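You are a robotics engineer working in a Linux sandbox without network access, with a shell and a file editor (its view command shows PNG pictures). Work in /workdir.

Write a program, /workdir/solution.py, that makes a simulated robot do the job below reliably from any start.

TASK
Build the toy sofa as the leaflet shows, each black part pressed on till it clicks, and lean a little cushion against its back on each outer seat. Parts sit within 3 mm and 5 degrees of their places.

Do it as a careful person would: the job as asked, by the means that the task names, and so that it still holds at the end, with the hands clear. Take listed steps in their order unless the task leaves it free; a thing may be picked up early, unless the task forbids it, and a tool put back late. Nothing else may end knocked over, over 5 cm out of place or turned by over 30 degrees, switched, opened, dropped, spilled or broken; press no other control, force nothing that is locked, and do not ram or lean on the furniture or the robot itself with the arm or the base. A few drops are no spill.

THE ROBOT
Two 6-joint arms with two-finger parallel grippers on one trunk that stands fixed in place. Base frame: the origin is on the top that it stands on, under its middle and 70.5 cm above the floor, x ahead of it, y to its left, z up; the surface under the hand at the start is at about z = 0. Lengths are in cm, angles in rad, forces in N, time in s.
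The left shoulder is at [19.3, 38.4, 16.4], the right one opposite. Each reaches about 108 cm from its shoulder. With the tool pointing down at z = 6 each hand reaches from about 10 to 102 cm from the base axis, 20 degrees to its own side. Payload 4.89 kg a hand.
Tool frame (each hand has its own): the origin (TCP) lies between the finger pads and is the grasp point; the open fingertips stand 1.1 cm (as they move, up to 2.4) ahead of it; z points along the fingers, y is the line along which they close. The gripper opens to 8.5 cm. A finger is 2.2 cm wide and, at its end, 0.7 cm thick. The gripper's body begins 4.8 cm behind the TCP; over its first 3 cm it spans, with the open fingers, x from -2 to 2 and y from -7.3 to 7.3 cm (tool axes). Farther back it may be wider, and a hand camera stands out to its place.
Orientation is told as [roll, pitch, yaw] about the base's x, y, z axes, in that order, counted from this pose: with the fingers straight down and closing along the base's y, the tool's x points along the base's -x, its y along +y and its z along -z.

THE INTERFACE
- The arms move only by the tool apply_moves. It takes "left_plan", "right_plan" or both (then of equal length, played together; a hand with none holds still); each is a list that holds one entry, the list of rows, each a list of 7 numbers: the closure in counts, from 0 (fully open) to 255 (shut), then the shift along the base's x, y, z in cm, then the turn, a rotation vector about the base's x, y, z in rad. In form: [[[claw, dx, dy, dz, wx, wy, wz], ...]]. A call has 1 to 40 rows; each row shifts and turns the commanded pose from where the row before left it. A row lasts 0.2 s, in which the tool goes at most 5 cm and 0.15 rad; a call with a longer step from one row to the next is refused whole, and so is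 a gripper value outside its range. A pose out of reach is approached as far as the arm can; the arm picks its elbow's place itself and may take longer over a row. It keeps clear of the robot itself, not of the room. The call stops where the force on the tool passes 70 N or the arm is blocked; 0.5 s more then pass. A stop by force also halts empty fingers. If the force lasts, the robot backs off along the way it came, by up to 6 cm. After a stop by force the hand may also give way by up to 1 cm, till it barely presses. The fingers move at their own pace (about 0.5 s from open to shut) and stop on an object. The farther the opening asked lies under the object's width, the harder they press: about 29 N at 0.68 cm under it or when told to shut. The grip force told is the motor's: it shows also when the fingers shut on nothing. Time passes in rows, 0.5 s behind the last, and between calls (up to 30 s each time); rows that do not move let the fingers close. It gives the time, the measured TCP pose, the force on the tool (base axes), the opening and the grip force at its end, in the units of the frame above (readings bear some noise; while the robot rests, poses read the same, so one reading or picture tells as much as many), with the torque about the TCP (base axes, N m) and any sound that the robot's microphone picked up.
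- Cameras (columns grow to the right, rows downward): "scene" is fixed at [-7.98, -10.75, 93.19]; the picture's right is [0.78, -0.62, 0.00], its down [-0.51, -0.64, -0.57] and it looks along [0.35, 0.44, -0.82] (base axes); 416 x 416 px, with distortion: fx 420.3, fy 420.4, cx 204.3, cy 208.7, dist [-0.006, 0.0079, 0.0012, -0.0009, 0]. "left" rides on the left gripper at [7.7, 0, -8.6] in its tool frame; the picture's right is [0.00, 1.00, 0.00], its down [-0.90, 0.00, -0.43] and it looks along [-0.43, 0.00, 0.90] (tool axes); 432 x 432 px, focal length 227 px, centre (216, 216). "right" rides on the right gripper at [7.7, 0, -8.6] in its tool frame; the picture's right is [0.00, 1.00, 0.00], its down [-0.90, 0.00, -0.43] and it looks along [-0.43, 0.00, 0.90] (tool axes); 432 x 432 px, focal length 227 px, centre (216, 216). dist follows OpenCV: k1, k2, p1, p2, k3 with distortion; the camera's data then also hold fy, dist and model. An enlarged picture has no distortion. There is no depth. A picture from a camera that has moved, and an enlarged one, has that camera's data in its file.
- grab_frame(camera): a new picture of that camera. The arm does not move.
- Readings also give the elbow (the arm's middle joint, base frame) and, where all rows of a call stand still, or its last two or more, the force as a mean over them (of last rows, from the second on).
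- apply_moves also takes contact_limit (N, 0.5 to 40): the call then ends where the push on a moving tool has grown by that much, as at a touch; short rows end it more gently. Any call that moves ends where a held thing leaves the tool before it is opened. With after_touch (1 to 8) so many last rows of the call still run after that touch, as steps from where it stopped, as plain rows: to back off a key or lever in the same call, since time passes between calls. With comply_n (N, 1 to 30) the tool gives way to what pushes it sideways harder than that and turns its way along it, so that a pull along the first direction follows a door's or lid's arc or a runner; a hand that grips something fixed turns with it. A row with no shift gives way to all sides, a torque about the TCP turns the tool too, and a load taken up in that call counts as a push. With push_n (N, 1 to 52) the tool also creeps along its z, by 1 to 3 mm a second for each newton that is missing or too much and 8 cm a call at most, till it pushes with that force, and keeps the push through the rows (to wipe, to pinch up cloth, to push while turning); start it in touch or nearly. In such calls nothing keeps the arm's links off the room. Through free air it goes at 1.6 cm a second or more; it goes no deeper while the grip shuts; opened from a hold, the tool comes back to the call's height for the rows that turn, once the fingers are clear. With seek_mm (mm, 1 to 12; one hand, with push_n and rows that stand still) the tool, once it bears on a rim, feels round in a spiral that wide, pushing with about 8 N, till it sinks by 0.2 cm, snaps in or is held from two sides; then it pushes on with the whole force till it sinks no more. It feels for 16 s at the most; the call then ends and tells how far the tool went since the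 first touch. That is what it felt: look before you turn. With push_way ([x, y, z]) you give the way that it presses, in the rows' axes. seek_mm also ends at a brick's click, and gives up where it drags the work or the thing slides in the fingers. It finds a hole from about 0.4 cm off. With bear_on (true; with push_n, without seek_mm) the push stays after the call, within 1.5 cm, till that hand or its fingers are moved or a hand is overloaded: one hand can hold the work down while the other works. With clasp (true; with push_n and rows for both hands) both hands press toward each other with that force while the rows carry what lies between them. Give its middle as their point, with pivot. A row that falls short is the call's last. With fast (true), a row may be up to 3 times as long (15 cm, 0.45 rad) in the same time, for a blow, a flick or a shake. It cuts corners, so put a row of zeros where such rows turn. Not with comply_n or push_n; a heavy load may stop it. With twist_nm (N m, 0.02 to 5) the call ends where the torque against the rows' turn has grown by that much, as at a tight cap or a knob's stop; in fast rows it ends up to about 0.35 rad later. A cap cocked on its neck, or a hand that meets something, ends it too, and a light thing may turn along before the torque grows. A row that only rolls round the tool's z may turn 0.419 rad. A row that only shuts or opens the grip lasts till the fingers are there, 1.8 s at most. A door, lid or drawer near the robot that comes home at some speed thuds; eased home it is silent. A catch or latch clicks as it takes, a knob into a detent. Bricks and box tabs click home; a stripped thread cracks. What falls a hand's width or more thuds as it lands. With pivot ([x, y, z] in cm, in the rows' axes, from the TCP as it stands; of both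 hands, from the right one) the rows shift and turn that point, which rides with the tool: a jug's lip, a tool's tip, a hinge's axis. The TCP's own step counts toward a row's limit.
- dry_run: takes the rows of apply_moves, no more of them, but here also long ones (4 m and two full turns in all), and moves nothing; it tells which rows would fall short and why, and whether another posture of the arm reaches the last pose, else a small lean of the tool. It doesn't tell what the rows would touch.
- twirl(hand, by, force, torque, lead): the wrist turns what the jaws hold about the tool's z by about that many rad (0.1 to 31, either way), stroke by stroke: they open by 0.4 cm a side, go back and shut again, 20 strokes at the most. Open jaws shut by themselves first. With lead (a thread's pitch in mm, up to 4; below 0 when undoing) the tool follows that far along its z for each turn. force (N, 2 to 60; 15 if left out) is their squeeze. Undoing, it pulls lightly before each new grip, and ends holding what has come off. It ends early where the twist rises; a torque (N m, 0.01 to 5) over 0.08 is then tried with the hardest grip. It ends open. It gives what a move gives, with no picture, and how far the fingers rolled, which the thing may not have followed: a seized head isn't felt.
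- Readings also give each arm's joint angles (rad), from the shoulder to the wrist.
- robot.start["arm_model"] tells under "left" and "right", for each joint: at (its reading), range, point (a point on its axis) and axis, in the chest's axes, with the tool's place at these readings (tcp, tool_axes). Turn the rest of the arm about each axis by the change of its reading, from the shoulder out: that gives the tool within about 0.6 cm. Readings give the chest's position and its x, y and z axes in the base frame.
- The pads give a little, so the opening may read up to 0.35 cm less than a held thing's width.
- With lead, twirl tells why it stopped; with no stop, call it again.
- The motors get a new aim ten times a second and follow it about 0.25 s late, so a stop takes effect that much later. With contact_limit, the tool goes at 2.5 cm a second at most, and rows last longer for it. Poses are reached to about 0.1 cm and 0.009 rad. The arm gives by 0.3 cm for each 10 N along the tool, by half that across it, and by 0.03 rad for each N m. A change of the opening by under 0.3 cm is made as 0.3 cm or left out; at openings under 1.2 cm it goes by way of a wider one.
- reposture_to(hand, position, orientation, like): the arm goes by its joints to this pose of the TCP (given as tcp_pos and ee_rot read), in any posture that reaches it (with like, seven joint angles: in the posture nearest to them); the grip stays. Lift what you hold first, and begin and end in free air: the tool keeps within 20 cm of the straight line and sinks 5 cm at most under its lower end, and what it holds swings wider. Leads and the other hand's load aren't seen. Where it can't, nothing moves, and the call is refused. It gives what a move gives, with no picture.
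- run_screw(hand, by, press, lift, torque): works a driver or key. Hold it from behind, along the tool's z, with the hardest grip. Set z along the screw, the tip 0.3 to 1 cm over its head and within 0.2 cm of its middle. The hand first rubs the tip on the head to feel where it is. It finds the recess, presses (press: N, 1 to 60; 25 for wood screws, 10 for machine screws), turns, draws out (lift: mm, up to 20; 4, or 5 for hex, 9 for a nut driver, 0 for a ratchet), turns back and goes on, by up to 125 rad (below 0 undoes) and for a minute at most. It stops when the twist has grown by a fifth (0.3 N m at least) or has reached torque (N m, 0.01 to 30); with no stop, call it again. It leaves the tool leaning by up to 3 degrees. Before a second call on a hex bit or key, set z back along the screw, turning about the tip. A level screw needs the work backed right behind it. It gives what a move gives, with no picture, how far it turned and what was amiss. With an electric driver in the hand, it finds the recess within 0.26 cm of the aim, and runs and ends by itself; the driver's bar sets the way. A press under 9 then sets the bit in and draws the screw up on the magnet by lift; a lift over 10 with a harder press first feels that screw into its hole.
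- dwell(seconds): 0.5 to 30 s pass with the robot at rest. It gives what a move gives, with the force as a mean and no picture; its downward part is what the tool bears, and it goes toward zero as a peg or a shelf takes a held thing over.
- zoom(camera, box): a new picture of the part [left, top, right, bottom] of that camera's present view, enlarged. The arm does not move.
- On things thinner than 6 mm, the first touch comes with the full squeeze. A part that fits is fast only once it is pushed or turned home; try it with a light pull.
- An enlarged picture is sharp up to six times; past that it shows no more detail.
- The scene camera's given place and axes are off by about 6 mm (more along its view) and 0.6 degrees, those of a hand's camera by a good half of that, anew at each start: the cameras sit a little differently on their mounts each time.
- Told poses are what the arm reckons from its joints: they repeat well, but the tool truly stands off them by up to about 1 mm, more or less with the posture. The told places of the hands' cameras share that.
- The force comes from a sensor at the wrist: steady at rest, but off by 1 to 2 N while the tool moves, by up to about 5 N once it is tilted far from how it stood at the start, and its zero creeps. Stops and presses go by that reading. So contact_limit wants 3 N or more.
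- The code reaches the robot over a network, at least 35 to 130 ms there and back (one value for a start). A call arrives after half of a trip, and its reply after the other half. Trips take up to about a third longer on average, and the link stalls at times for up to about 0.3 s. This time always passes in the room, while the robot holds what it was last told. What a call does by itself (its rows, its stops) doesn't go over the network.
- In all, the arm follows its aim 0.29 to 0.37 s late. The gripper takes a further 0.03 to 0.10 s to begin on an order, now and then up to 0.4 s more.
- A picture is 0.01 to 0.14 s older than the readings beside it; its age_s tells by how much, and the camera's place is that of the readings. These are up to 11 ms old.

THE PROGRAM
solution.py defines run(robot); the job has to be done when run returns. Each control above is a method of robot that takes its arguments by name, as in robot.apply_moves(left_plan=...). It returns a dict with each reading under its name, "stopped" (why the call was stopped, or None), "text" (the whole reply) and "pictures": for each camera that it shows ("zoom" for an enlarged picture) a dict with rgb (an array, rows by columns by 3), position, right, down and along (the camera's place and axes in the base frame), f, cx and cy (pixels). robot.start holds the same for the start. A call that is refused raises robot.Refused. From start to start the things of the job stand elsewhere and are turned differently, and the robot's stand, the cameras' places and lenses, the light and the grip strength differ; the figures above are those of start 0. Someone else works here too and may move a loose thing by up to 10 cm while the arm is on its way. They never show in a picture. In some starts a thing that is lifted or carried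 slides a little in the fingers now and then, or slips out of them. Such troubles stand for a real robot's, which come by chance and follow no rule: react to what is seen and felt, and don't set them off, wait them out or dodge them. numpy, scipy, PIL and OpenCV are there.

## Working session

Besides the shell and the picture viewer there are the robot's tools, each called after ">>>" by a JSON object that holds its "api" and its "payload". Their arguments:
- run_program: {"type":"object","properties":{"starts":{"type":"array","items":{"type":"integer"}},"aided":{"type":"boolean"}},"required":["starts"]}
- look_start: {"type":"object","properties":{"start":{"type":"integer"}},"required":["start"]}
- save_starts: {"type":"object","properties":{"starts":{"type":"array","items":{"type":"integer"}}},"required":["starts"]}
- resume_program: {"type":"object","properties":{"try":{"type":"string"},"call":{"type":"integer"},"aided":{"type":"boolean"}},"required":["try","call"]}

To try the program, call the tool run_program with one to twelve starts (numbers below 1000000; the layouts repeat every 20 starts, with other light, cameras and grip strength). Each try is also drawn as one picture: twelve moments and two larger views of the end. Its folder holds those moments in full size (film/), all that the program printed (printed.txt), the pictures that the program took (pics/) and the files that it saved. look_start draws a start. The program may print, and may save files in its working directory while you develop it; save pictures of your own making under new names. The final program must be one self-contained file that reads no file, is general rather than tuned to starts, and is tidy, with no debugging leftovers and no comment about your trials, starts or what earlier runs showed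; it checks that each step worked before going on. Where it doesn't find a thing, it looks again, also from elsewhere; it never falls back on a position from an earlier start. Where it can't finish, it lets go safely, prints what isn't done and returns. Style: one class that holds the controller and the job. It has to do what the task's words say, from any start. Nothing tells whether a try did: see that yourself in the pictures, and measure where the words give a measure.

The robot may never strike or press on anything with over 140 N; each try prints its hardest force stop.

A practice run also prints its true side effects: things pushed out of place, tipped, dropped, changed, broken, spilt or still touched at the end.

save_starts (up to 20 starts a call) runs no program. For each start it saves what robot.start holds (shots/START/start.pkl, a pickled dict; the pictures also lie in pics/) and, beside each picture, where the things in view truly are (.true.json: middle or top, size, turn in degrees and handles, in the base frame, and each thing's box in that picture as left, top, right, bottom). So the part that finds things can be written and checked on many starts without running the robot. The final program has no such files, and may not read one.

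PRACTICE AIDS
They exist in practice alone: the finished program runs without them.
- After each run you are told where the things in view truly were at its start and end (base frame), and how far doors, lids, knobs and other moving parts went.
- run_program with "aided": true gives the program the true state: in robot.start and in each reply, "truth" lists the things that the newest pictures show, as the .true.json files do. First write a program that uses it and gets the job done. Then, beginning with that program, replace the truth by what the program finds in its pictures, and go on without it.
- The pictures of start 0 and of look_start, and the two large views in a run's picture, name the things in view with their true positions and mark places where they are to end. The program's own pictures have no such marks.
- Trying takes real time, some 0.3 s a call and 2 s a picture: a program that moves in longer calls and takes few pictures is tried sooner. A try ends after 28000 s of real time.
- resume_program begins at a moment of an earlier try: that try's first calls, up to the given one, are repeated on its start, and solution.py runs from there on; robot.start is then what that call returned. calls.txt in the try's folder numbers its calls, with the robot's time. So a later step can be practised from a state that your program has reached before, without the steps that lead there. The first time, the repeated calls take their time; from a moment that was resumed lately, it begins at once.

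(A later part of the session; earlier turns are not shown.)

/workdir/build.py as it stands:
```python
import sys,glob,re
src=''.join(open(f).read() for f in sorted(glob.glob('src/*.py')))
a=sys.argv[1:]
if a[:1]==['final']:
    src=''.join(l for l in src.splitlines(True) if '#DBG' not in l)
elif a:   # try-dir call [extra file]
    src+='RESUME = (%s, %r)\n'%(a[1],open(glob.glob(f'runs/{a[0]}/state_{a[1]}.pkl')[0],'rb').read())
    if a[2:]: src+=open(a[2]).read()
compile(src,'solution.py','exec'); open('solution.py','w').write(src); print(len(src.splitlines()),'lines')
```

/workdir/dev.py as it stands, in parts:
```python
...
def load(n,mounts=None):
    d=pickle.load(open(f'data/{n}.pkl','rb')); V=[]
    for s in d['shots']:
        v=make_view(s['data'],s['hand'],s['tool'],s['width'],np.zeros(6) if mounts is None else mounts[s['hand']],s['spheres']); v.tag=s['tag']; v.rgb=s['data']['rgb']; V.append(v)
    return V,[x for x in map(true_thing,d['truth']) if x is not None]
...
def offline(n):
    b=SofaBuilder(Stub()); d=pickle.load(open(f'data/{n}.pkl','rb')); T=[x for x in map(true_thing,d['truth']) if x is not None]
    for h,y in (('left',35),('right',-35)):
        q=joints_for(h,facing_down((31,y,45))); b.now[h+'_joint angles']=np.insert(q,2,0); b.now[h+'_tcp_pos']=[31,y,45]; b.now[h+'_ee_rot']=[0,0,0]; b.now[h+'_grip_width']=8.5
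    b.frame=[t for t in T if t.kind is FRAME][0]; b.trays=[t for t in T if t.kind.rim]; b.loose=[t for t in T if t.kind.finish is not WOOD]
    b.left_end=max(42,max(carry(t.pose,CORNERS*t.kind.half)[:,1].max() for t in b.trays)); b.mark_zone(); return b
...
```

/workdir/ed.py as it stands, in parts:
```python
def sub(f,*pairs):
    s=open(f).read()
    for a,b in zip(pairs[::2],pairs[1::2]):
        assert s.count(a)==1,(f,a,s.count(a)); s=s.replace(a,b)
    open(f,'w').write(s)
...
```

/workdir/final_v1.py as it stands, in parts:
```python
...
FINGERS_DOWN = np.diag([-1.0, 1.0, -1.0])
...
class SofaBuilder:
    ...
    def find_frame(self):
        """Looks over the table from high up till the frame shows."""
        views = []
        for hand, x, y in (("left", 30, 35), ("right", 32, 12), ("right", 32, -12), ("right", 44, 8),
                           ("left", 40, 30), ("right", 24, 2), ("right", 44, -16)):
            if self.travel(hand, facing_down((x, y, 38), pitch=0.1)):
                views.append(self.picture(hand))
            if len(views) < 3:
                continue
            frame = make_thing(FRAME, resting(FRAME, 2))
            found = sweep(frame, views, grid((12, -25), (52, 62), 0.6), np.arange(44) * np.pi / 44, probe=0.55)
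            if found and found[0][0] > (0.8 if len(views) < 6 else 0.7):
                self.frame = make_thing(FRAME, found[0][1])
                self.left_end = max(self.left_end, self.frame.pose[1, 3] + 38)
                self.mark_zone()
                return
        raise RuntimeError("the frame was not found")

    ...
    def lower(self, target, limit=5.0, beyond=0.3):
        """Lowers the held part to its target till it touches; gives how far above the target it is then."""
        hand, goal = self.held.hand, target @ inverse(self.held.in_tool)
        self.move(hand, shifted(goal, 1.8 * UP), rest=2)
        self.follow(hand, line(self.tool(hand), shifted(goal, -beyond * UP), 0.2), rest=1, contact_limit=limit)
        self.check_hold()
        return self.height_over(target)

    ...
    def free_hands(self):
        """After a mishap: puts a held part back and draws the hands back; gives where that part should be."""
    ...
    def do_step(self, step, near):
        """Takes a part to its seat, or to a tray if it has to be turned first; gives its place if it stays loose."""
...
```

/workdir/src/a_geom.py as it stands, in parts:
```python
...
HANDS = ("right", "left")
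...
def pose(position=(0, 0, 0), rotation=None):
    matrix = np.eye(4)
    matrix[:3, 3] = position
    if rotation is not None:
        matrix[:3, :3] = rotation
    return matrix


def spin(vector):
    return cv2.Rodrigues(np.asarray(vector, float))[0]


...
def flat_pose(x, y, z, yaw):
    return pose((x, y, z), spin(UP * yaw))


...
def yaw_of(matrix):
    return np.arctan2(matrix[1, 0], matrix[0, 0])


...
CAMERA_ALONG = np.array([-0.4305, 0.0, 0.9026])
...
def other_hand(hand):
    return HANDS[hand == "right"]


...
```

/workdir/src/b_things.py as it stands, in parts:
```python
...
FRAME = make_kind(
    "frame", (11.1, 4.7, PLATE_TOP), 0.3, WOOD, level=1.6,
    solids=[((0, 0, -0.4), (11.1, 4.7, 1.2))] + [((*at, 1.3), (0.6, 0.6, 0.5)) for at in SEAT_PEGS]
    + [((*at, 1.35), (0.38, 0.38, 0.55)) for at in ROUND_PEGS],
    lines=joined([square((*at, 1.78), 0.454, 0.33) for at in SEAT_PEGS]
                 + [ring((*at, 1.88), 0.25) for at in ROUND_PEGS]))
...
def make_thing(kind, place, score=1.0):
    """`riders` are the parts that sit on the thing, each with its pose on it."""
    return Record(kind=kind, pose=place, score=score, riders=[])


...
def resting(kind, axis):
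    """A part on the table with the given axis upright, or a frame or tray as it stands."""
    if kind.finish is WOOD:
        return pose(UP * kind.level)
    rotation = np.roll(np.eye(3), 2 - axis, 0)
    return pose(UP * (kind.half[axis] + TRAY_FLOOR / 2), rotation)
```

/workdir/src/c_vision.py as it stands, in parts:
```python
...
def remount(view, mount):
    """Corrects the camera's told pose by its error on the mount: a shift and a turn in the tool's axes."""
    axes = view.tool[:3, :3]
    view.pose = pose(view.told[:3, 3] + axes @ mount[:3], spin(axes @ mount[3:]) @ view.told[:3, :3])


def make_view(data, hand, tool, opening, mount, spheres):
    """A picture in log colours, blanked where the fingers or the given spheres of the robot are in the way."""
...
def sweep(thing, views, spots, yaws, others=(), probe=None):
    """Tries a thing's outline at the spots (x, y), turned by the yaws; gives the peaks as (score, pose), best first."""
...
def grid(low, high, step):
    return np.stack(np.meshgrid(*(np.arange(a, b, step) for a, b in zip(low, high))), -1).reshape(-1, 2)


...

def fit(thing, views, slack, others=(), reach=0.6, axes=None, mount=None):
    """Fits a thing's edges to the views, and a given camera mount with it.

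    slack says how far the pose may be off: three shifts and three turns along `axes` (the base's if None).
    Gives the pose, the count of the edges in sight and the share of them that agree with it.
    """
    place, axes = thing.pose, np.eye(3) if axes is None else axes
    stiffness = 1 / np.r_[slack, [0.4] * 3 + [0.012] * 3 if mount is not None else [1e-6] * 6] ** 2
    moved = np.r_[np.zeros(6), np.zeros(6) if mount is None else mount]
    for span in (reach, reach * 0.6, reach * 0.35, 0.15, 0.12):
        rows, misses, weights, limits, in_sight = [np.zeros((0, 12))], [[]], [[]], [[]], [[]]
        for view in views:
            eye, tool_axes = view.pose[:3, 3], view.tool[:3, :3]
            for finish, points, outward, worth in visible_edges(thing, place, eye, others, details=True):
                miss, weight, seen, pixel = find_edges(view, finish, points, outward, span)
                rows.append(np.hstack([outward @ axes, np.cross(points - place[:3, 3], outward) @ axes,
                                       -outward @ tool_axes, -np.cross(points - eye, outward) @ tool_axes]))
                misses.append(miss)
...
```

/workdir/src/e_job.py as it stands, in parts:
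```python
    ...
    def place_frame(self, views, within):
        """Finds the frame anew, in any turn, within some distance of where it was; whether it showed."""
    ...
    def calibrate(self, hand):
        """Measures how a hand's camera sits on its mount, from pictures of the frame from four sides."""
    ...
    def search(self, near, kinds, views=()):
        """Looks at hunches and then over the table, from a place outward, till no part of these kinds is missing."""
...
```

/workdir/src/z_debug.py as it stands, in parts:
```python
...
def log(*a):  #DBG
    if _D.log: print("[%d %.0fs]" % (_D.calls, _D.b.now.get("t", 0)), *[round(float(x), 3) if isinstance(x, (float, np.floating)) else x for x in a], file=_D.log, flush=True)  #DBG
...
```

View /workdir/v/a.png

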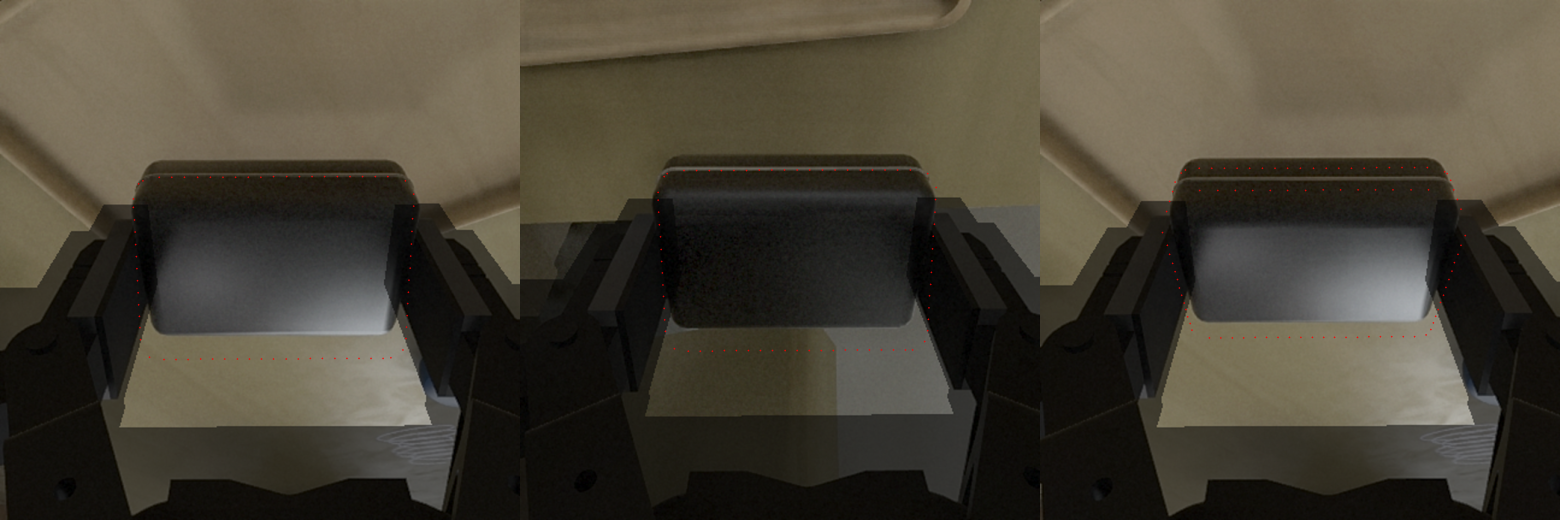

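```bash
cd /workdir && awk '{$1="";$2="";$3="";print}' runs/033_start107/calls.txt | sort | uniq -c; cat runs/033_start107/printed.txt; grep -n '=====' runs/034_start107/log.txt; sed -n 160,260p runs/033_start107/calls.txt | awk '{printf "%s:%s:%s ", $1,$2,substr($4,1,2)}'; ls runs/033_start107/film
```

```text
    187    apply_moves
    101    dry_run
      3    grab_frame
     90    zoom
Trying the right arm anew: the left hand was stopped on its way: stopped in row 7 (left hand): the arm was blocked (arm near the robot's body); the commanded pose is now the measured one.
Trying the head roll anew: the head roll is no longer where it was.
The sofa is built.
18:[53 110s] ===== left seat
30:[75 172s] ===== right seat
43:[100 211s] ===== middle seat
56:[125 248s] ===== left arm
79:[160 302s] ===== left arm
87:[185 355s] ===== left arm
100:[211 395s] ===== right arm
113:[235 431s] ===== back
126:[259 466s] ===== head roll
140:[288 514s] ===== left cushion
153:[316 552s] ===== right cushion
160:312.4:dr 161:312.5:dr 162:312.6:dr 163:313.1:dr 164:314.9:ap 165:315.1:dr 166:315.3:dr 167:315.4:dr 168:315.5:dr 169:315.6:dr 170:318.8:ap 171:318.8:zo 172:319.6:dr 173:323.5:ap 174:323.5:zo 175:323.8:dr 176:326.5:ap 177:326.6:zo 178:331.0:dr 179:331.1:dr 180:331.2:dr 181:331.3:dr 182:331.9:dr 183:332.0:dr 184:332.1:dr 185:332.2:dr 186:332.7:dr 187:336.2:ap 188:336.3:zo 189:337.8:ap 190:340.4:ap 191:341.9:ap 192:343.8:ap 193:344.1:dr 194:350.6:ap 195:350.6:zo 196:352.2:ap 197:355.2:ap 198:356.7:ap 199:358.8:ap 200:359.0:dr 201:361.0:ap 202:361.0:zo 203:361.6:dr 204:365.5:ap 205:365.6:zo 206:365.8:dr 207:372.8:ap 208:372.8:zo 209:376.4:dr 210:382.4:ap 211:382.8:dr 212:388.7:ap 213:388.8:zo 214:390.3:ap 215:392.9:ap 216:394.4:ap 217:396.3:ap 218:396.6:dr 219:402.5:ap 220:402.6:zo 221:404.1:ap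 222:407.2:ap 223:408.7:ap 224:410.9:ap 225:411.0:dr 226:413.8:ap 227:413.8:zo 228:414.6:dr 229:418.9:ap 230:418.9:zo 231:420.5:ap 232:423.2:ap 233:424.8:ap 234:426.7:ap 235:426.9:dr 236:430.5:ap 237:430.5:zo 238:430.6:zo 239:430.9:dr 240:433.2:ap 241:433.2:zo 242:433.4:zo 243:434.6:ap 244:436.1:ap 245:438.2:ap 246:444.5:ap 247:446.0:ap 248:448.1:ap 249:448.4:dr 250:455.1:ap 251:455.3:dr 252:460.2:ap 253:460.3:zo 254:462.0:dr 255:465.5:ap 256:465.6:zo 257:467.1:ap 258:469.9:ap 259:471.6:ap 260:473.5:ap 00_0s.png
01_37s.png
02_67s.png
03_91s.png
04_150s.png
05_192s.png
06_244s.png
07_304s.png
08_382s.png
09_448s.png
10_554s.png
11_658s.png
```

View /workdir/runs/033_start107/film.png

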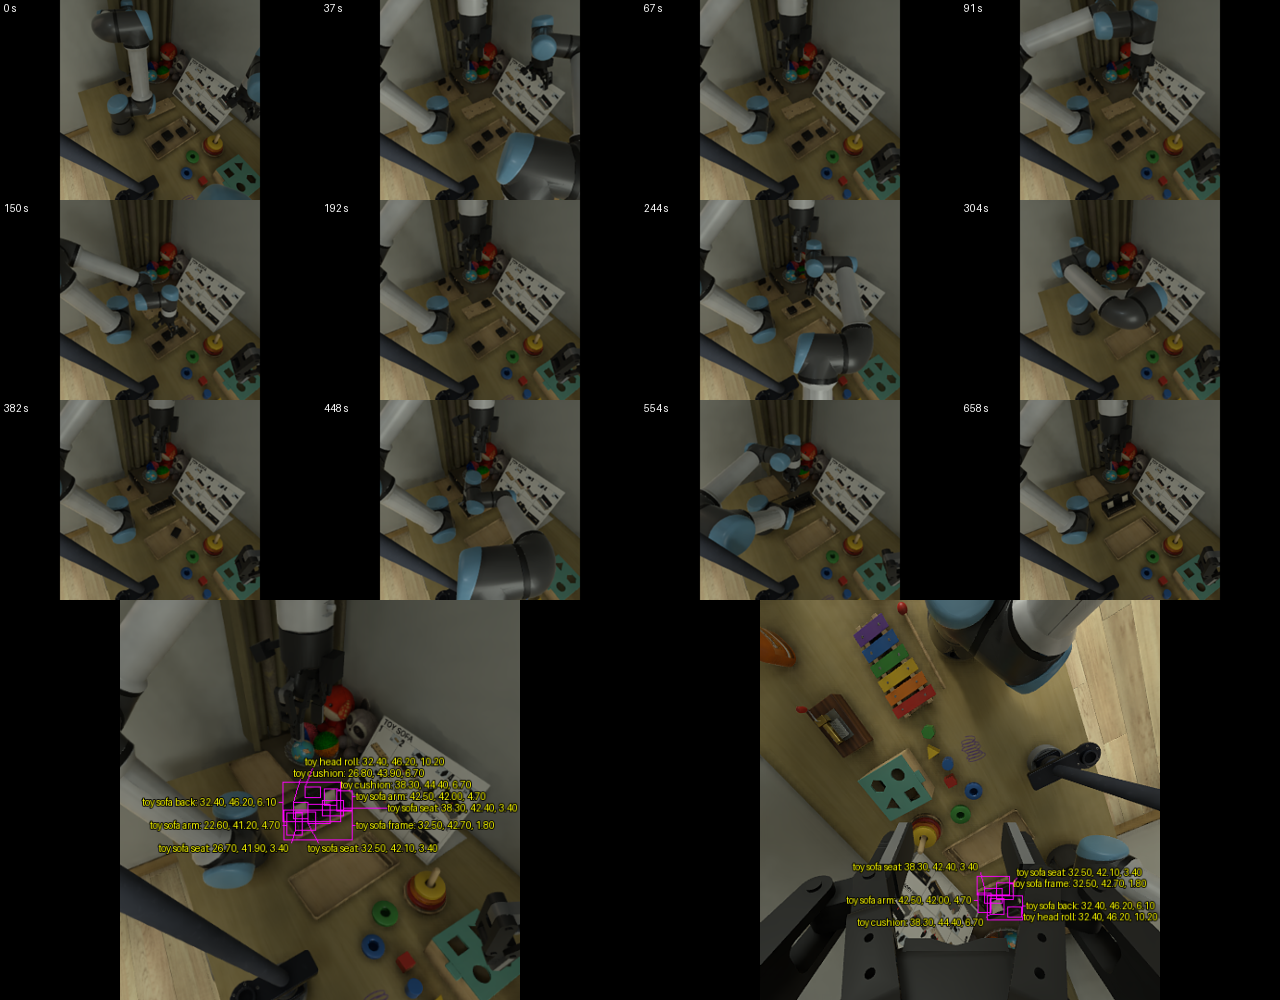

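```bash
cd /workdir && sed -n 140,172p runs/033_start107/calls.txt | awk '{printf "%s:%s:%s ", $1,$2,substr($4,1,2)}'; cat > solution.py <<'E'
def run(robot):
    s = robot.start
    print(s["stopped"]); print(s["text"][:1200])
E
```

```text
140:286.5:ap 141:286.6:zo 142:286.7:zo 143:286.9:dr 144:288.9:ap 145:288.9:zo 146:289.0:zo 147:290.2:ap 148:291.8:ap 149:293.9:ap 150:296.5:ap 151:298.0:ap 152:300.2:ap 153:300.4:dr 154:304.1:ap 155:304.2:zo 156:305.0:dr 157:307.7:ap 158:307.8:zo 159:312.3:dr 160:312.4:dr 161:312.5:dr 162:312.6:dr 163:313.1:dr 164:314.9:ap 165:315.1:dr 166:315.3:dr 167:315.4:dr 168:315.5:dr 169:315.6:dr 170:318.8:ap 171:318.8:zo 172:319.6:dr 
```

>>> {"api": "resume_program", "payload": {"try": "033_start107", "call": 164}}

```text
start 107: the program ran to its end; ended at 315 s after 0 calls; force stops 0; side effects: none; picture: runs/035_start107/film.png
truly, at the start (base frame, cm): toy sofa frame middle [32.1, 42.7, 1.8], turned 2.0 degrees; toy cushion middle [41.3, 24.8, 2.8], turned -85.0 degrees; toy cushion middle [42.0, 17.4, 2.8], turned -85.0 degrees; toy sofa seat middle [17.8, 17.5, 1.5], turned -81.0 degrees; toy sofa seat middle [26.2, 21.1, 1.5], turned -84.0 degrees; toy sofa seat middle [35.1, 19.1, 1.5], turned -87.0 degrees; toy sofa arm middle [19.6, 80.6, 2.8], turned -79.0 degrees; toy sofa back middle [28.7, 72.6, 4.2], turned -87.0 degrees; toy head roll middle [22.2, 71.7, 1.7], turned 45.0 degrees; pink and blue spiky ball middle [48.6, 81.9, 5.9], turned 13.0 degrees; yellow stacking ring middle [45.0, 2.5, 6.1], turned -90.0 degrees; teal fish ball middle [42.8, 73.4, 5.2], turned -90.0 degrees; orange stacking ring middle [45.0, 2.5, 4.3], turned -90.0 degrees; shape sorter lid middle [41.3, -16.5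, 8.9], turned to -0.0 degrees (shut 0.0, open 115.0); red stacking ring middle [45.0, 2.5, 2.5], turned -90.0 degrees; ring stacker middle [45.0, 2.5, 7.2], turned -90.0 degrees
truly, at the end (base frame, cm): toy sofa frame middle [32.5, 42.7, 1.8], turned 2.0 degrees; toy cushion middle [41.3, 24.8, 2.8], turned -85.0 degrees; toy cushion middle [42.0, 17.4, 2.8], turned -85.0 degrees; toy sofa seat middle [32.5, 42.1, 3.4], turned -88.0 degrees; toy sofa seat middle [38.3, 42.3, 3.4], turned 2.0 degrees; toy sofa seat middle [26.7, 41.9, 3.4], turned 2.0 degrees; toy sofa arm middle [42.5, 42.0, 4.7], turned -178.0 degrees; toy sofa back middle [28.7, 72.6, 4.2], turned -87.0 degrees; toy head roll middle [22.2, 71.7, 1.7], turned 45.0 degrees; tray of sofa arms middle [23.7, 72.3, 0.7], turned -87.0 degrees; teal fish ball middle [42.8, 73.4, 5.2], turned -90.0 degrees
truly, parts that move: shape sorter lid turns from 0 (shut) to 115 (open) degrees: -0 at the start, -0 to -0 on the way, -0 at the end; left birch drawer slides from 0 (shut) to 304 (open) mm: 0 at the start, 0 to 0 on the way, 0 at the end
stopped in row 7 (left hand): the arm was blocked (arm near the robot's body); the commanded pose is now the measured one
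t: 314.9
left_tcp_pos: [2.67, 60.76, 17.88]
left_ee_rot: [-0.173, -0.171, 0.321]
left_wrist_force: [-0.2, -0.1, -0.2]
left_wrist_torque: [0.01, -0.06, -0.02]
left_grip_width: 7.68
left_finger_force: 0.0
left_joint angles: [-2.569, -0.787, 0.0, 2.424, 1.398, 1.548, -2.264]
left_elbow: [31.72, 26.31, 46.39]
right_tcp_pos: [18.02, -21.16, 55.41]
right_ee_rot: [0.002, -0.004, 1.045]
right_wrist_force: [-0.1, 0.2, 0.2]
right_wrist_torque: [-0.01, -0.02, 0.0]
right_grip_width: 6.52
right_finger_force: 0.0
right_joint angles: [0.454, -0.485, 0.0, 1.344, 0.862, 1.567, -0.592]
right_elbow: [-12.11, -50.11, 54.0]
left joints allow a turn about the tool's z of: [0.698, 0.0]
chest position: [-0.02, -0.01, 16.39]
chest axes: [[1.0, -0.0001, 0.0], [0.0001, 1.0, 0.0], [0.0, 0.0, 1.0]]
stops so far: 1
stopped in row 7 (left hand): the arm was blocked (arm near the robot's body); the commanded pose is now the measured one
```

```bash
cd /workdir && cp final_v1.py solution.py && cat ed.py && sed -n 24,66p src/e_job.py | cut -c1-200 && grep -n -B3 -A2 'something lies' src/e_job.py
```

```text
def sub(f,*pairs):
    s=open(f).read()
    for a,b in zip(pairs[::2],pairs[1::2]):
        assert s.count(a)==1,(f,a,s.count(a)); s=s.replace(a,b)
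    open(f,'w').write(s)
def between(f,a,b,new):
    s=open(f).read(); i=s.index(a); j=s.index(b,i); open(f,'w').write(s[:i]+new+s[j:])
A,B,C,G,D,J,Z=['src/'+n+'.py' for n in ('a_geom','b_things','c_vision','c_wgrasp','d_motion','e_job','z_debug')]
        raise RuntimeError("the frame was not found")

    def place_frame(self, views, within):
        """Finds the frame anew, in any turn, within some distance of where it was; whether it showed."""
        centre = self.frame.pose[:2, 3]
        others = self.others(self.frame) if not self.held else bodies_of([self.held.part])
        yaws = np.arange(0, 2 * np.pi if self.frame.riders else np.pi, np.pi / 48)
        found = sweep(self.frame, views, grid(centre - within, centre + within, 0.5), yaws, others, probe=0.45)
        results = []
        for (_, place), turn in itertools.product(found[:2], (0, np.pi)):
            trial = make_thing(FRAME, place @ flat_pose(0, 0, 0, turn))
            trial.riders = self.frame.riders
            results.append(fit(trial, views, (1, 1, 0.4, 0.01, 0.01, 0.1), others, reach=0.8))
        log("place frame", [round(s, 2) for s, _ in found[:2]], [round(r.share, 2) for r in results])  #DBG
        best = max(results, key=lambda result: result.share, default=None)
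        if best is None or best.share < 0.6:
            return False
        self.frame.pose = flat_pose(*best.pose[:2, 3], FRAME.level, yaw_of(best.pose))
        return True

    def calibrate(self, hand):
        """Measures how a hand's camera sits on its mount, from pictures of the frame from four sides."""
        self.park(other_hand(hand), self.frame_corners())
        views, first = [], yaw_of(self.tool(hand) @ pose(rotation=FINGERS_DOWN))
        for quarter, distance, end in ((0, 32, 0), (1, 18, 1), (2, 28, 0), (3, 18, -1)):
            yaw = first + quarter * np.pi / 2
            points = carry(self.frame.pose, CORNERS * ((4.5, 5.5, 1) if end else (14, 8, 1)) + (7.5 * end, 0, 0))
            view = self.look(hand, points, distance, -0.3 * np.array([np.cos(yaw), np.sin(yaw)]), facing_down(UP, yaw))
            if view is None:
                continue
            views.append(view)
            if len(views) == 1 and not self.place_frame(views, 3 if not self.mount[other_hand(hand)].any() else 1.5):
                break
            result = fit(self.frame, views, (1, 1, 0.02, 0.002, 0.002, 0.1), reach=0.9, mount=self.mount[hand])
            self.frame.pose = flat_pose(*result.pose[:2, 3], FRAME.level, yaw_of(result.pose))
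            log("calib", hand, result.share, result.pose[:3, 3], np.degrees(yaw_of(result.pose)), self.mount[hand][:3], np.degrees(self.mount[hand][3:]))  #DBG
        shares = [fit(self.frame, [view], [1e-3] * 6, reach=0.2).share for view in views]
        log("calib shares", shares)  #DBG
        if len(views) < 2 or min(shares) < 0.5:
            self.mount[hand][:] = 0
            raise RuntimeError(f"the {hand} camera's pictures of the frame do not agree")

    def check_frame(self, view):
463-        self.carry_over(target)
464-        self.measure_hold()
465-        if self.lower(target, 4.0, 0.8) > 0.7:
466:            raise RuntimeError(f"something lies where the {part.kind.name} was to be set down")
467-        self.let_go()
468-        part.pose = target
```

```bash
cd /workdir && cat > t32.py <<'E'
# replays both calibrations on saved pictures, with extra errors on the cameras' mounts
exec(open('dev.py').read())
import os,re
from multiprocessing import Pool
cv2.setNumThreads(1)
def one(job):
    run,seed=job; rng=np.random.default_rng(seed)
    L=open(f'runs/{run}/log.txt').read().splitlines()
    pics={p[0]:p for p in pickle.load(open(f'runs/{run}/pics.pkl','rb'))}
    b=offline(0); b.trays=[]; b.loose=[]; b.park=lambda *a:None
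    k=[i for i,l in enumerate(L) if 'calib right' in l][0]
    c=[float(x) for x in re.search(r'array\(\[([^\]]+)\]',[l for l in L[:k] if 'frame search' in l][-1]).group(1).split(',')]
    b.frame=make_thing(FRAME,flat_pose(*c,1.6,0)); out=[]
    for hand in HANDS:
        rows=[l for l in L if 'calib '+hand in l][-4:]
        nums=lambda l:np.array([float(x) for x in re.findall(r'-?\d+\.?\d*',l.split(hand)[1])])
        n=nums(rows[-1]); true=np.r_[n[5:8],np.radians(n[8:11])]; yaw=n[4]
        want=np.r_[rng.normal(0,.45,2),0,rng.normal(0,.008,3)]; want[:3]+=CAMERA_ALONG*rng.choice([-1,1])*rng.uniform(1.2,2.0)
        def views():
            for l in rows:
                _,data,h,tool,w,m,sp=pics[int(l[1:].split()[0])]
                v=make_view(data,h,tool,w,true,sp); A=tool[:3,:3]
                v.told=pose(v.pose[:3,3]-A@want[:3],spin(-A@want[3:])@v.pose[:3,:3]); remount(v,b.mount[hand]); yield v
        it=views(); b.look=lambda *a,**k:next(it,None)
        try: b.calibrate(hand)
        except RuntimeError: out.append('FAIL %s %s'%(hand,want[:3])); break
        e=b.mount[hand]-want; dy=abs((np.degrees(yaw_of(b.frame.pose))-yaw+180)%360-180)
        out.append(('BAD ' if np.linalg.norm(e[:3])>.25 or dy>2 else '')+'%.2f/%.1f'%(np.linalg.norm(e[:3]),dy))
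    return run+' '+' '.join(out)
runs=[os.path.basename(os.path.dirname(p)) for p in sorted(glob.glob('runs/03[024]_*/log.txt'))]
with Pool(os.cpu_count()) as P: R=P.map(one,[(r,i) for i,r in enumerate(runs)],1)
print('\n'.join(R)); print('fail',sum('FAIL' in r for r in R),'bad',sum('BAD' in r for r in R),'of',len(R))
E
nproc; time OMP_NUM_THREADS=1 OPENBLAS_NUM_THREADS=1 timeout 560 python3 t32.py
```

```text
2
030_start44 FAIL right [-0.67 -0.06  1.52]
030_start51 FAIL right [-0.65  0.37  1.68]
030_start52 FAIL right [-0.5  -0.24  1.22]
030_start53 FAIL right [ 1.6  -1.15 -1.43]
030_start54 0.10/0.0 FAIL left [ 0.73 -0.72 -1.39]
030_start55 FAIL right [ 0.3  -0.6  -1.38]
030_start56 FAIL right [-0.28  0.8   1.57]
030_start58 0.09/0.4 0.04/0.1
030_start59 0.13/0.6 0.08/0.3
030_start60 FAIL right [-1.17  0.11  1.7 ]
030_start62 FAIL right [ 0.26 -0.33 -1.58]
030_start63 0.07/0.2 FAIL left [-0.77  0.34  1.56]
032_start44 BAD 0.77/0.4 0.07/0.3
032_start61 FAIL right [ 0.09 -1.39  1.53]
032_start63 0.04/0.1 FAIL left [-0.51  0.46  1.55]
032_start64 0.05/0.2 FAIL left [ 0.98 -0.27 -1.1 ]
032_start65 FAIL right [ 0.55  0.28 -1.71]
032_start66 0.16/0.3 0.12/0.5
032_start68 FAIL right [-0.93 -0.51  1.55]
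032_start69 FAIL right [ 0.62  0.45 -1.65]
032_start70 0.03/0.1 FAIL left [ 0.22 -0.45 -1.3 ]
032_start71 FAIL right [-0.5   0.68  1.39]
032_start74 FAIL right [ 0.18 -0.54 -1.7 ]
032_start87 FAIL right [-0.34  0.1   1.23]
034_start107 0.03/0.0 FAIL left [-0.51 -0.58  1.76]
034_start72 FAIL right [-0.7 -0.   1.8]
034_start77 FAIL right [-0.13 -1.36 -1.54]
fail 23 bad 1 of 27
real	0m4.306s
user	0m5.750s
sys	0m1.914s
```

```bash
cd /workdir && cat > e1.py <<'E'
exec(open('ed.py').read())
sub(C,'def fit(thing, views, slack, others=(), reach=0.6, axes=None, mount=None):','def fit(thing, views, slack, others=(), reach=0.6, axes=None, mount=None, rounds=1):',
 '''    Gives the pose, the count''','''    The edges are sought at full reach for so many rounds, and then ever closer.
    Gives the pose, the count''',
 'for span in (reach, reach * 0.6, reach * 0.35, 0.15, 0.12):','for span in [reach] * rounds + [reach * 0.6, reach * 0.35, 0.15, 0.12]:')
sub(J,'fit(trial, views, (1, 1, 0.4, 0.01, 0.01, 0.1), others, reach=0.8)','fit(trial, views, (1, 1, 1.5, 0.01, 0.01, 0.1), others, reach=0.8, rounds=4)',
 'self.place_frame(views, 3 if not self.mount[other_hand(hand)].any() else 1.5)','self.place_frame(views, 3)',
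 'reach=0.9, mount=self.mount[hand])','reach=0.9, mount=self.mount[hand], rounds=4)')
E
python3 e1.py; OMP_NUM_THREADS=1 OPENBLAS_NUM_THREADS=1 timeout 560 python3 t32.py
```

```text
030_start44 0.02/0.0 0.06/0.2
030_start51 0.08/0.3 0.05/0.2
030_start52 0.16/0.6 0.05/0.2
030_start53 FAIL right [ 1.6  -1.15 -1.43]
030_start54 0.07/0.2 0.15/0.5
030_start55 0.06/0.1 0.03/0.0
030_start56 0.06/0.2 0.16/0.7
030_start58 0.09/0.4 0.04/0.1
030_start59 0.13/0.6 0.08/0.3
030_start60 0.11/0.4 0.08/0.3
030_start62 0.06/0.1 0.12/0.5
030_start63 0.07/0.2 0.10/0.3
032_start44 0.11/0.5 0.07/0.3
032_start61 0.04/0.1 0.08/0.2
032_start63 0.08/0.2 0.12/0.4
032_start64 0.05/0.2 0.06/0.2
032_start65 0.23/0.8 0.13/0.3
032_start66 0.03/0.1 0.12/0.5
032_start68 0.14/0.5 0.22/0.8
032_start69 0.04/0.1 0.03/0.0
032_start70 0.03/0.1 0.04/0.1
032_start71 0.04/0.1 0.04/0.1
032_start74 0.07/0.2 0.11/0.3
032_start87 0.08/0.2 0.07/0.2
034_start107 0.03/0.0 0.04/0.1
034_start72 0.03/0.1 0.11/0.4
034_start77 FAIL right [-0.13 -1.36 -1.54]
fail 2 bad 0 of 27
```

```bash
cd /workdir && grep -n 'wary' src/*.py | cut -c1-170; cat > t33.py <<'E'
# the first frame search on saved pictures, with extra errors on the cameras' mounts
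exec(open('dev.py').read())
import os,re
from multiprocessing import Pool
cv2.setNumThreads(1)
def one(job):
    run,seed=job; rng=np.random.default_rng(seed)
    L=open(f'runs/{run}/log.txt').read().splitlines()
    pics=pickle.load(open(f'runs/{run}/pics.pkl','rb'))[:3]
    true,want={},{}
    for hand in HANDS:
        n=np.array([float(x) for x in re.findall(r'-?\d+\.?\d*',[l for l in L if 'calib '+hand in l][-1].split(hand)[1])])
        true[hand]=np.r_[n[5:8],np.radians(n[8:11])]
        w=np.r_[rng.normal(0,.4,2),0,rng.normal(0,.007,3)]; w[:3]+=CAMERA_ALONG*rng.choice([-1,1])*rng.uniform(.5,1.6); want[hand]=w
    c=np.array([float(x) for x in re.search(r'array\(\[([^\]]+)\]',[l for l in L if 'frame search' in l][0]).group(1).split(',')])
    V=[make_view(data,h,tool,w,true[h]-want[h],sp) for _,data,h,tool,w,m,sp in pics]
    f=sweep(make_thing(FRAME,resting(FRAME,2)),V,grid((12,-25),(52,62),.6),np.arange(44)*np.pi/44,probe=.55)
    far=[s for s,p in f if np.linalg.norm(p[:2,3]-c)>5]
    return '%s best %.2f off %.1f; best elsewhere %.2f'%(run,f[0][0],np.linalg.norm(f[0][1][:2,3]-c),far[0])
runs=[os.path.basename(os.path.dirname(p)) for p in sorted(glob.glob('runs/03[024]_*/log.txt'))]
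with Pool(2) as P: R=P.map(one,[(r,i) for i,r in enumerate(runs)],1)
print('\n'.join(R))
E
time OMP_NUM_THREADS=1 OPENBLAS_NUM_THREADS=1 timeout 560 python3 t33.py
```

```text
src/d_motion.py:14:        self.wary = False                                       # whether the last try ended in a mishap
src/e_job.py:213:        odd, others = self.wary or part.score < 0.82, self.others(part)
src/e_job.py:641:                near, self.wary = self.do_step(step, near), False
src/e_job.py:646:                near, self.wary = self.free_hands(), True
030_start44 best 0.64 off 0.8; best elsewhere 0.64
030_start51 best 0.72 off 0.8; best elsewhere 0.61
030_start52 best 0.97 off 1.8; best elsewhere 0.84
030_start53 best 0.80 off 1.3; best elsewhere 0.66
030_start54 best 0.81 off 0.6; best elsewhere 0.63
030_start55 best 0.92 off 1.3; best elsewhere 0.64
030_start56 best 0.70 off 1.8; best elsewhere 0.56
030_start58 best 0.88 off 0.8; best elsewhere 0.63
030_start59 best 0.88 off 0.8; best elsewhere 0.63
030_start60 best 1.00 off 0.6; best elsewhere 0.63
030_start62 best 0.65 off 0.0; best elsewhere 0.62
030_start63 best 0.88 off 0.6; best elsewhere 0.62
032_start44 best 0.82 off 0.6; best elsewhere 0.59
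032_start61 best 0.77 off 1.9; best elsewhere 0.60
032_start63 best 0.65 off 0.6; best elsewhere 0.63
032_start64 best 0.91 off 1.3; best elsewhere 0.65
032_start65 best 0.88 off 0.6; best elsewhere 0.57
032_start66 best 0.85 off 0.6; best elsewhere 0.66
032_start68 best 0.66 off 1.3; best elsewhere 0.64
032_start69 best 0.87 off 0.8; best elsewhere 0.59
032_start70 best 0.76 off 0.6; best elsewhere 0.64
032_start71 best 0.86 off 0.6; best elsewhere 0.67
032_start74 best 0.54 off 0.0; best elsewhere 0.50
032_start87 best 0.94 off 0.0; best elsewhere 0.63
034_start107 best 0.77 off 1.2; best elsewhere 0.60
034_start72 best 0.89 off 1.3; best elsewhere 0.64
034_start77 best 0.70 off 0.0; best elsewhere 0.46
real	1m39.720s
user	3m10.999s
sys	0m0.722s
```

```bash
cd /workdir && cat > e2.py <<'E'
exec(open('ed.py').read())
sub(D,'self.wary = False                                       # whether the last try ended in a mishap','self.mishaps = 0                                        # how many tries in a row have failed')
sub(J,'self.wary or part.score < 0.82','self.mishaps or part.score < 0.82',
 'near, self.wary = self.do_step(step, near), False','near, self.mishaps = self.do_step(step, near), 0',
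 'near, self.wary = self.free_hands(), True','near, self.mishaps = self.free_hands(), self.mishaps + 1',
 '(0.8 if len(views) < 6 else 0.7):','(0.8 if len(views) < 6 else 0.7) - 0.04 * self.mishaps:',
 '"""Looks over the table from high up till the frame shows."""','"""Looks over the table from high up till the frame shows; after a mishap a fainter match will do."""',
 'yaw_of(self.tool(hand) @ pose(rotation=FINGERS_DOWN))\n','yaw_of(self.tool(hand) @ pose(rotation=FINGERS_DOWN)) + 0.7 * self.mishaps\n',
 'if self.lower(target, 4.0, 0.8) > 0.7:','if self.lower(target, 4.0, 0.8) > 0.9:',
 'f"something lies where the {part.kind.name} was to be set down"','f"the {part.kind.name} touched something above the place where it was to be set down"')
E
python3 e2.py && python3 build.py final && awk 'length>120' solution.py; diff final_v1.py solution.py; OMP_NUM_THREADS=1 OPENBLAS_NUM_THREADS=1 python3 t32.py | tail -1; cp solution.py final_v2.py
```

```text
1759 lines
            result = fit(self.frame, views, (1, 1, 0.02, 0.002, 0.002, 0.1), reach=0.9, mount=self.mount[hand], rounds=4)
620c620
< def fit(thing, views, slack, others=(), reach=0.6, axes=None, mount=None):
---
> def fit(thing, views, slack, others=(), reach=0.6, axes=None, mount=None, rounds=1):
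623a624
>     The edges are sought at full reach for so many rounds, and then ever closer.
629c630
<     for span in (reach, reach * 0.6, reach * 0.35, 0.15, 0.12):
---
>     for span in [reach] * rounds + [reach * 0.6, reach * 0.35, 0.15, 0.12]:
854c855
<         self.wary = False                                       # whether the last try ended in a mishap
---
>         self.mishaps = 0                                        # how many tries in a row have failed
1131c1132
<         """Looks over the table from high up till the frame shows."""
---
>         """Looks over the table from high up till the frame shows; after a mishap a fainter match will do."""
1141c1142
<             if found and found[0][0] > (0.8 if len(views) < 6 else 0.7):
---
>             if found and found[0][0] > (0.8 if len(views) < 6 else 0.7) - 0.04 * self.mishaps:
1158c1159
<             results.append(fit(trial, views, (1, 1, 0.4, 0.01, 0.01, 0.1), others, reach=0.8))
---
>             results.append(fit(trial, views, (1, 1, 1.5, 0.01, 0.01, 0.1), others, reach=0.8, rounds=4))
1168c1169
<         views, first = [], yaw_of(self.tool(hand) @ pose(rotation=FINGERS_DOWN))
---
>         views, first = [], yaw_of(self.tool(hand) @ pose(rotation=FINGERS_DOWN)) + 0.7 * self.mishaps
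1176c1177
<             if len(views) == 1 and not self.place_frame(views, 3 if not self.mount[other_hand(hand)].any() else 1.5):
---
>             if len(views) == 1 and not self.place_frame(views, 3):
1178c1179
<             result = fit(self.frame, views, (1, 1, 0.02, 0.002, 0.002, 0.1), reach=0.9, mount=self.mount[hand])
---
>             result = fit(self.frame, views, (1, 1, 0.02, 0.002, 0.002, 0.1), reach=0.9, mount=self.mount[hand], rounds=4)
1328c1329
<         odd, others = self.wary or part.score < 0.82, self.others(part)
---
>         odd, others = self.mishaps or part.score < 0.82, self.others(part)
1570,1571c1571,1572
<         if self.lower(target, 4.0, 0.8) > 0.7:
<             raise RuntimeError(f"something lies where the {part.kind.name} was to be set down")
---
>         if self.lower(target, 4.0, 0.8) > 0.9:
>             raise RuntimeError(f"the {part.kind.name} touched something above the place where it was to be set down")
1739c1740
<                 near, self.wary = self.do_step(step, near), False
---
>                 near, self.mishaps = self.do_step(step, near), 0
1742c1743
<                 near, self.wary = self.free_hands(), True
---
>                 near, self.mishaps = self.free_hands(), self.mishaps + 1
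fail 2 bad 0 of 27
```

```bash
cd /workdir && python3 - <<'E'
exec(open('ed.py').read())
sub(J,'''            result = fit(self.frame, views, (1, 1, 0.02, 0.002, 0.002, 0.1), reach=0.9, mount=self.mount[hand], rounds=4)
''','''            result = fit(self.frame, views, (1, 1, 0.02, 0.002, 0.002, 0.1), reach=0.9, mount=self.mount[hand],
                         rounds=4)
''')
E
python3 build.py final && awk 'length>120' solution.py; grep -c DBG solution.py; cp solution.py final_v2.py
```

```text
1760 lines
0
```

>>> {"api": "run_program", "payload": {"starts": [77]}}

```text
start 77: the program ran to its end; ended at 650 s after 434 calls; force stops 0; side effects: none; picture: runs/036_start77/film.png
truly, at the start (base frame, cm): toy sofa frame middle [24.8, 39.9, 1.8], turned -73.0 degrees; toy cushion middle [42.5, 21.5, 2.8], turned -90.0 degrees; toy cushion middle [42.5, 14.1, 2.8], turned -90.0 degrees; toy sofa seat middle [18.4, 16.4, 1.5], turned -86.0 degrees; toy sofa seat middle [27.1, 19.2, 1.5], turned -89.0 degrees; toy sofa seat middle [35.8, 16.4, 1.5], turned -92.0 degrees; toy sofa arm middle [11.9, 79.4, 2.3], turned -165.0 degrees; toy sofa arm middle [21.3, 76.8, 1.6], turned -124.0 degrees; toy sofa back middle [28.3, 70.7, 4.2], turned -87.0 degrees; toy head roll middle [23.0, 69.2, 1.7], turned -13.0 degrees; pink and blue spiky ball middle [48.6, 81.9, 5.9], turned 13.0 degrees; teal fish ball middle [42.8, 73.4, 5.2], turned -90.0 degrees; yellow stacking ring middle [45.0, 2.5, 6.1], turned -90.0 degrees; shape sorter lid middle [41.3, -16.5, 8.9], turned to -0.0 degrees (shut 0.0, open 115.0); orange stacking ring middle [45.0, 2.5, 4.3], turned -90.0 degrees; red stacking ring middle [45.0, 2.5, 2.5], turned -90.0 degrees
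truly, at the end (base frame, cm): toy sofa frame middle [25.0, 40.0, 1.8], turned -73.0 degrees; toy cushion middle [28.1, 34.9, 6.7], turned -72.0 degrees; toy cushion middle [24.7, 45.8, 6.7], turned -73.0 degrees; toy sofa seat middle [24.4, 39.8, 3.4], turned -163.0 degrees; toy sofa seat middle [22.7, 45.3, 3.4], turned -163.0 degrees; toy sofa seat middle [26.1, 34.3, 3.4], turned -73.0 degrees; toy sofa arm middle [20.9, 49.1, 4.7], turned 107.0 degrees; toy sofa arm middle [26.9, 30.2, 4.7], turned -73.0 degrees; toy sofa back middle [28.3, 41.0, 6.1], turned 108.0 degrees; toy head roll middle [28.3, 41.0, 10.2], turned -72.0 degrees
truly, parts that move: shape sorter lid turns from 0 (shut) to 115 (open) degrees: -0 at the start, -0 to -0 on the way, -0 at the end; left birch drawer slides from 0 (shut) to 304 (open) mm: 0 at the start, 0 to 0 on the way, 0 at the end
Trying the right seat anew: the fingers touched something before they were round the seat.
Trying the right cushion anew: the cushion does not come down onto its seat.
The sofa is built.
```

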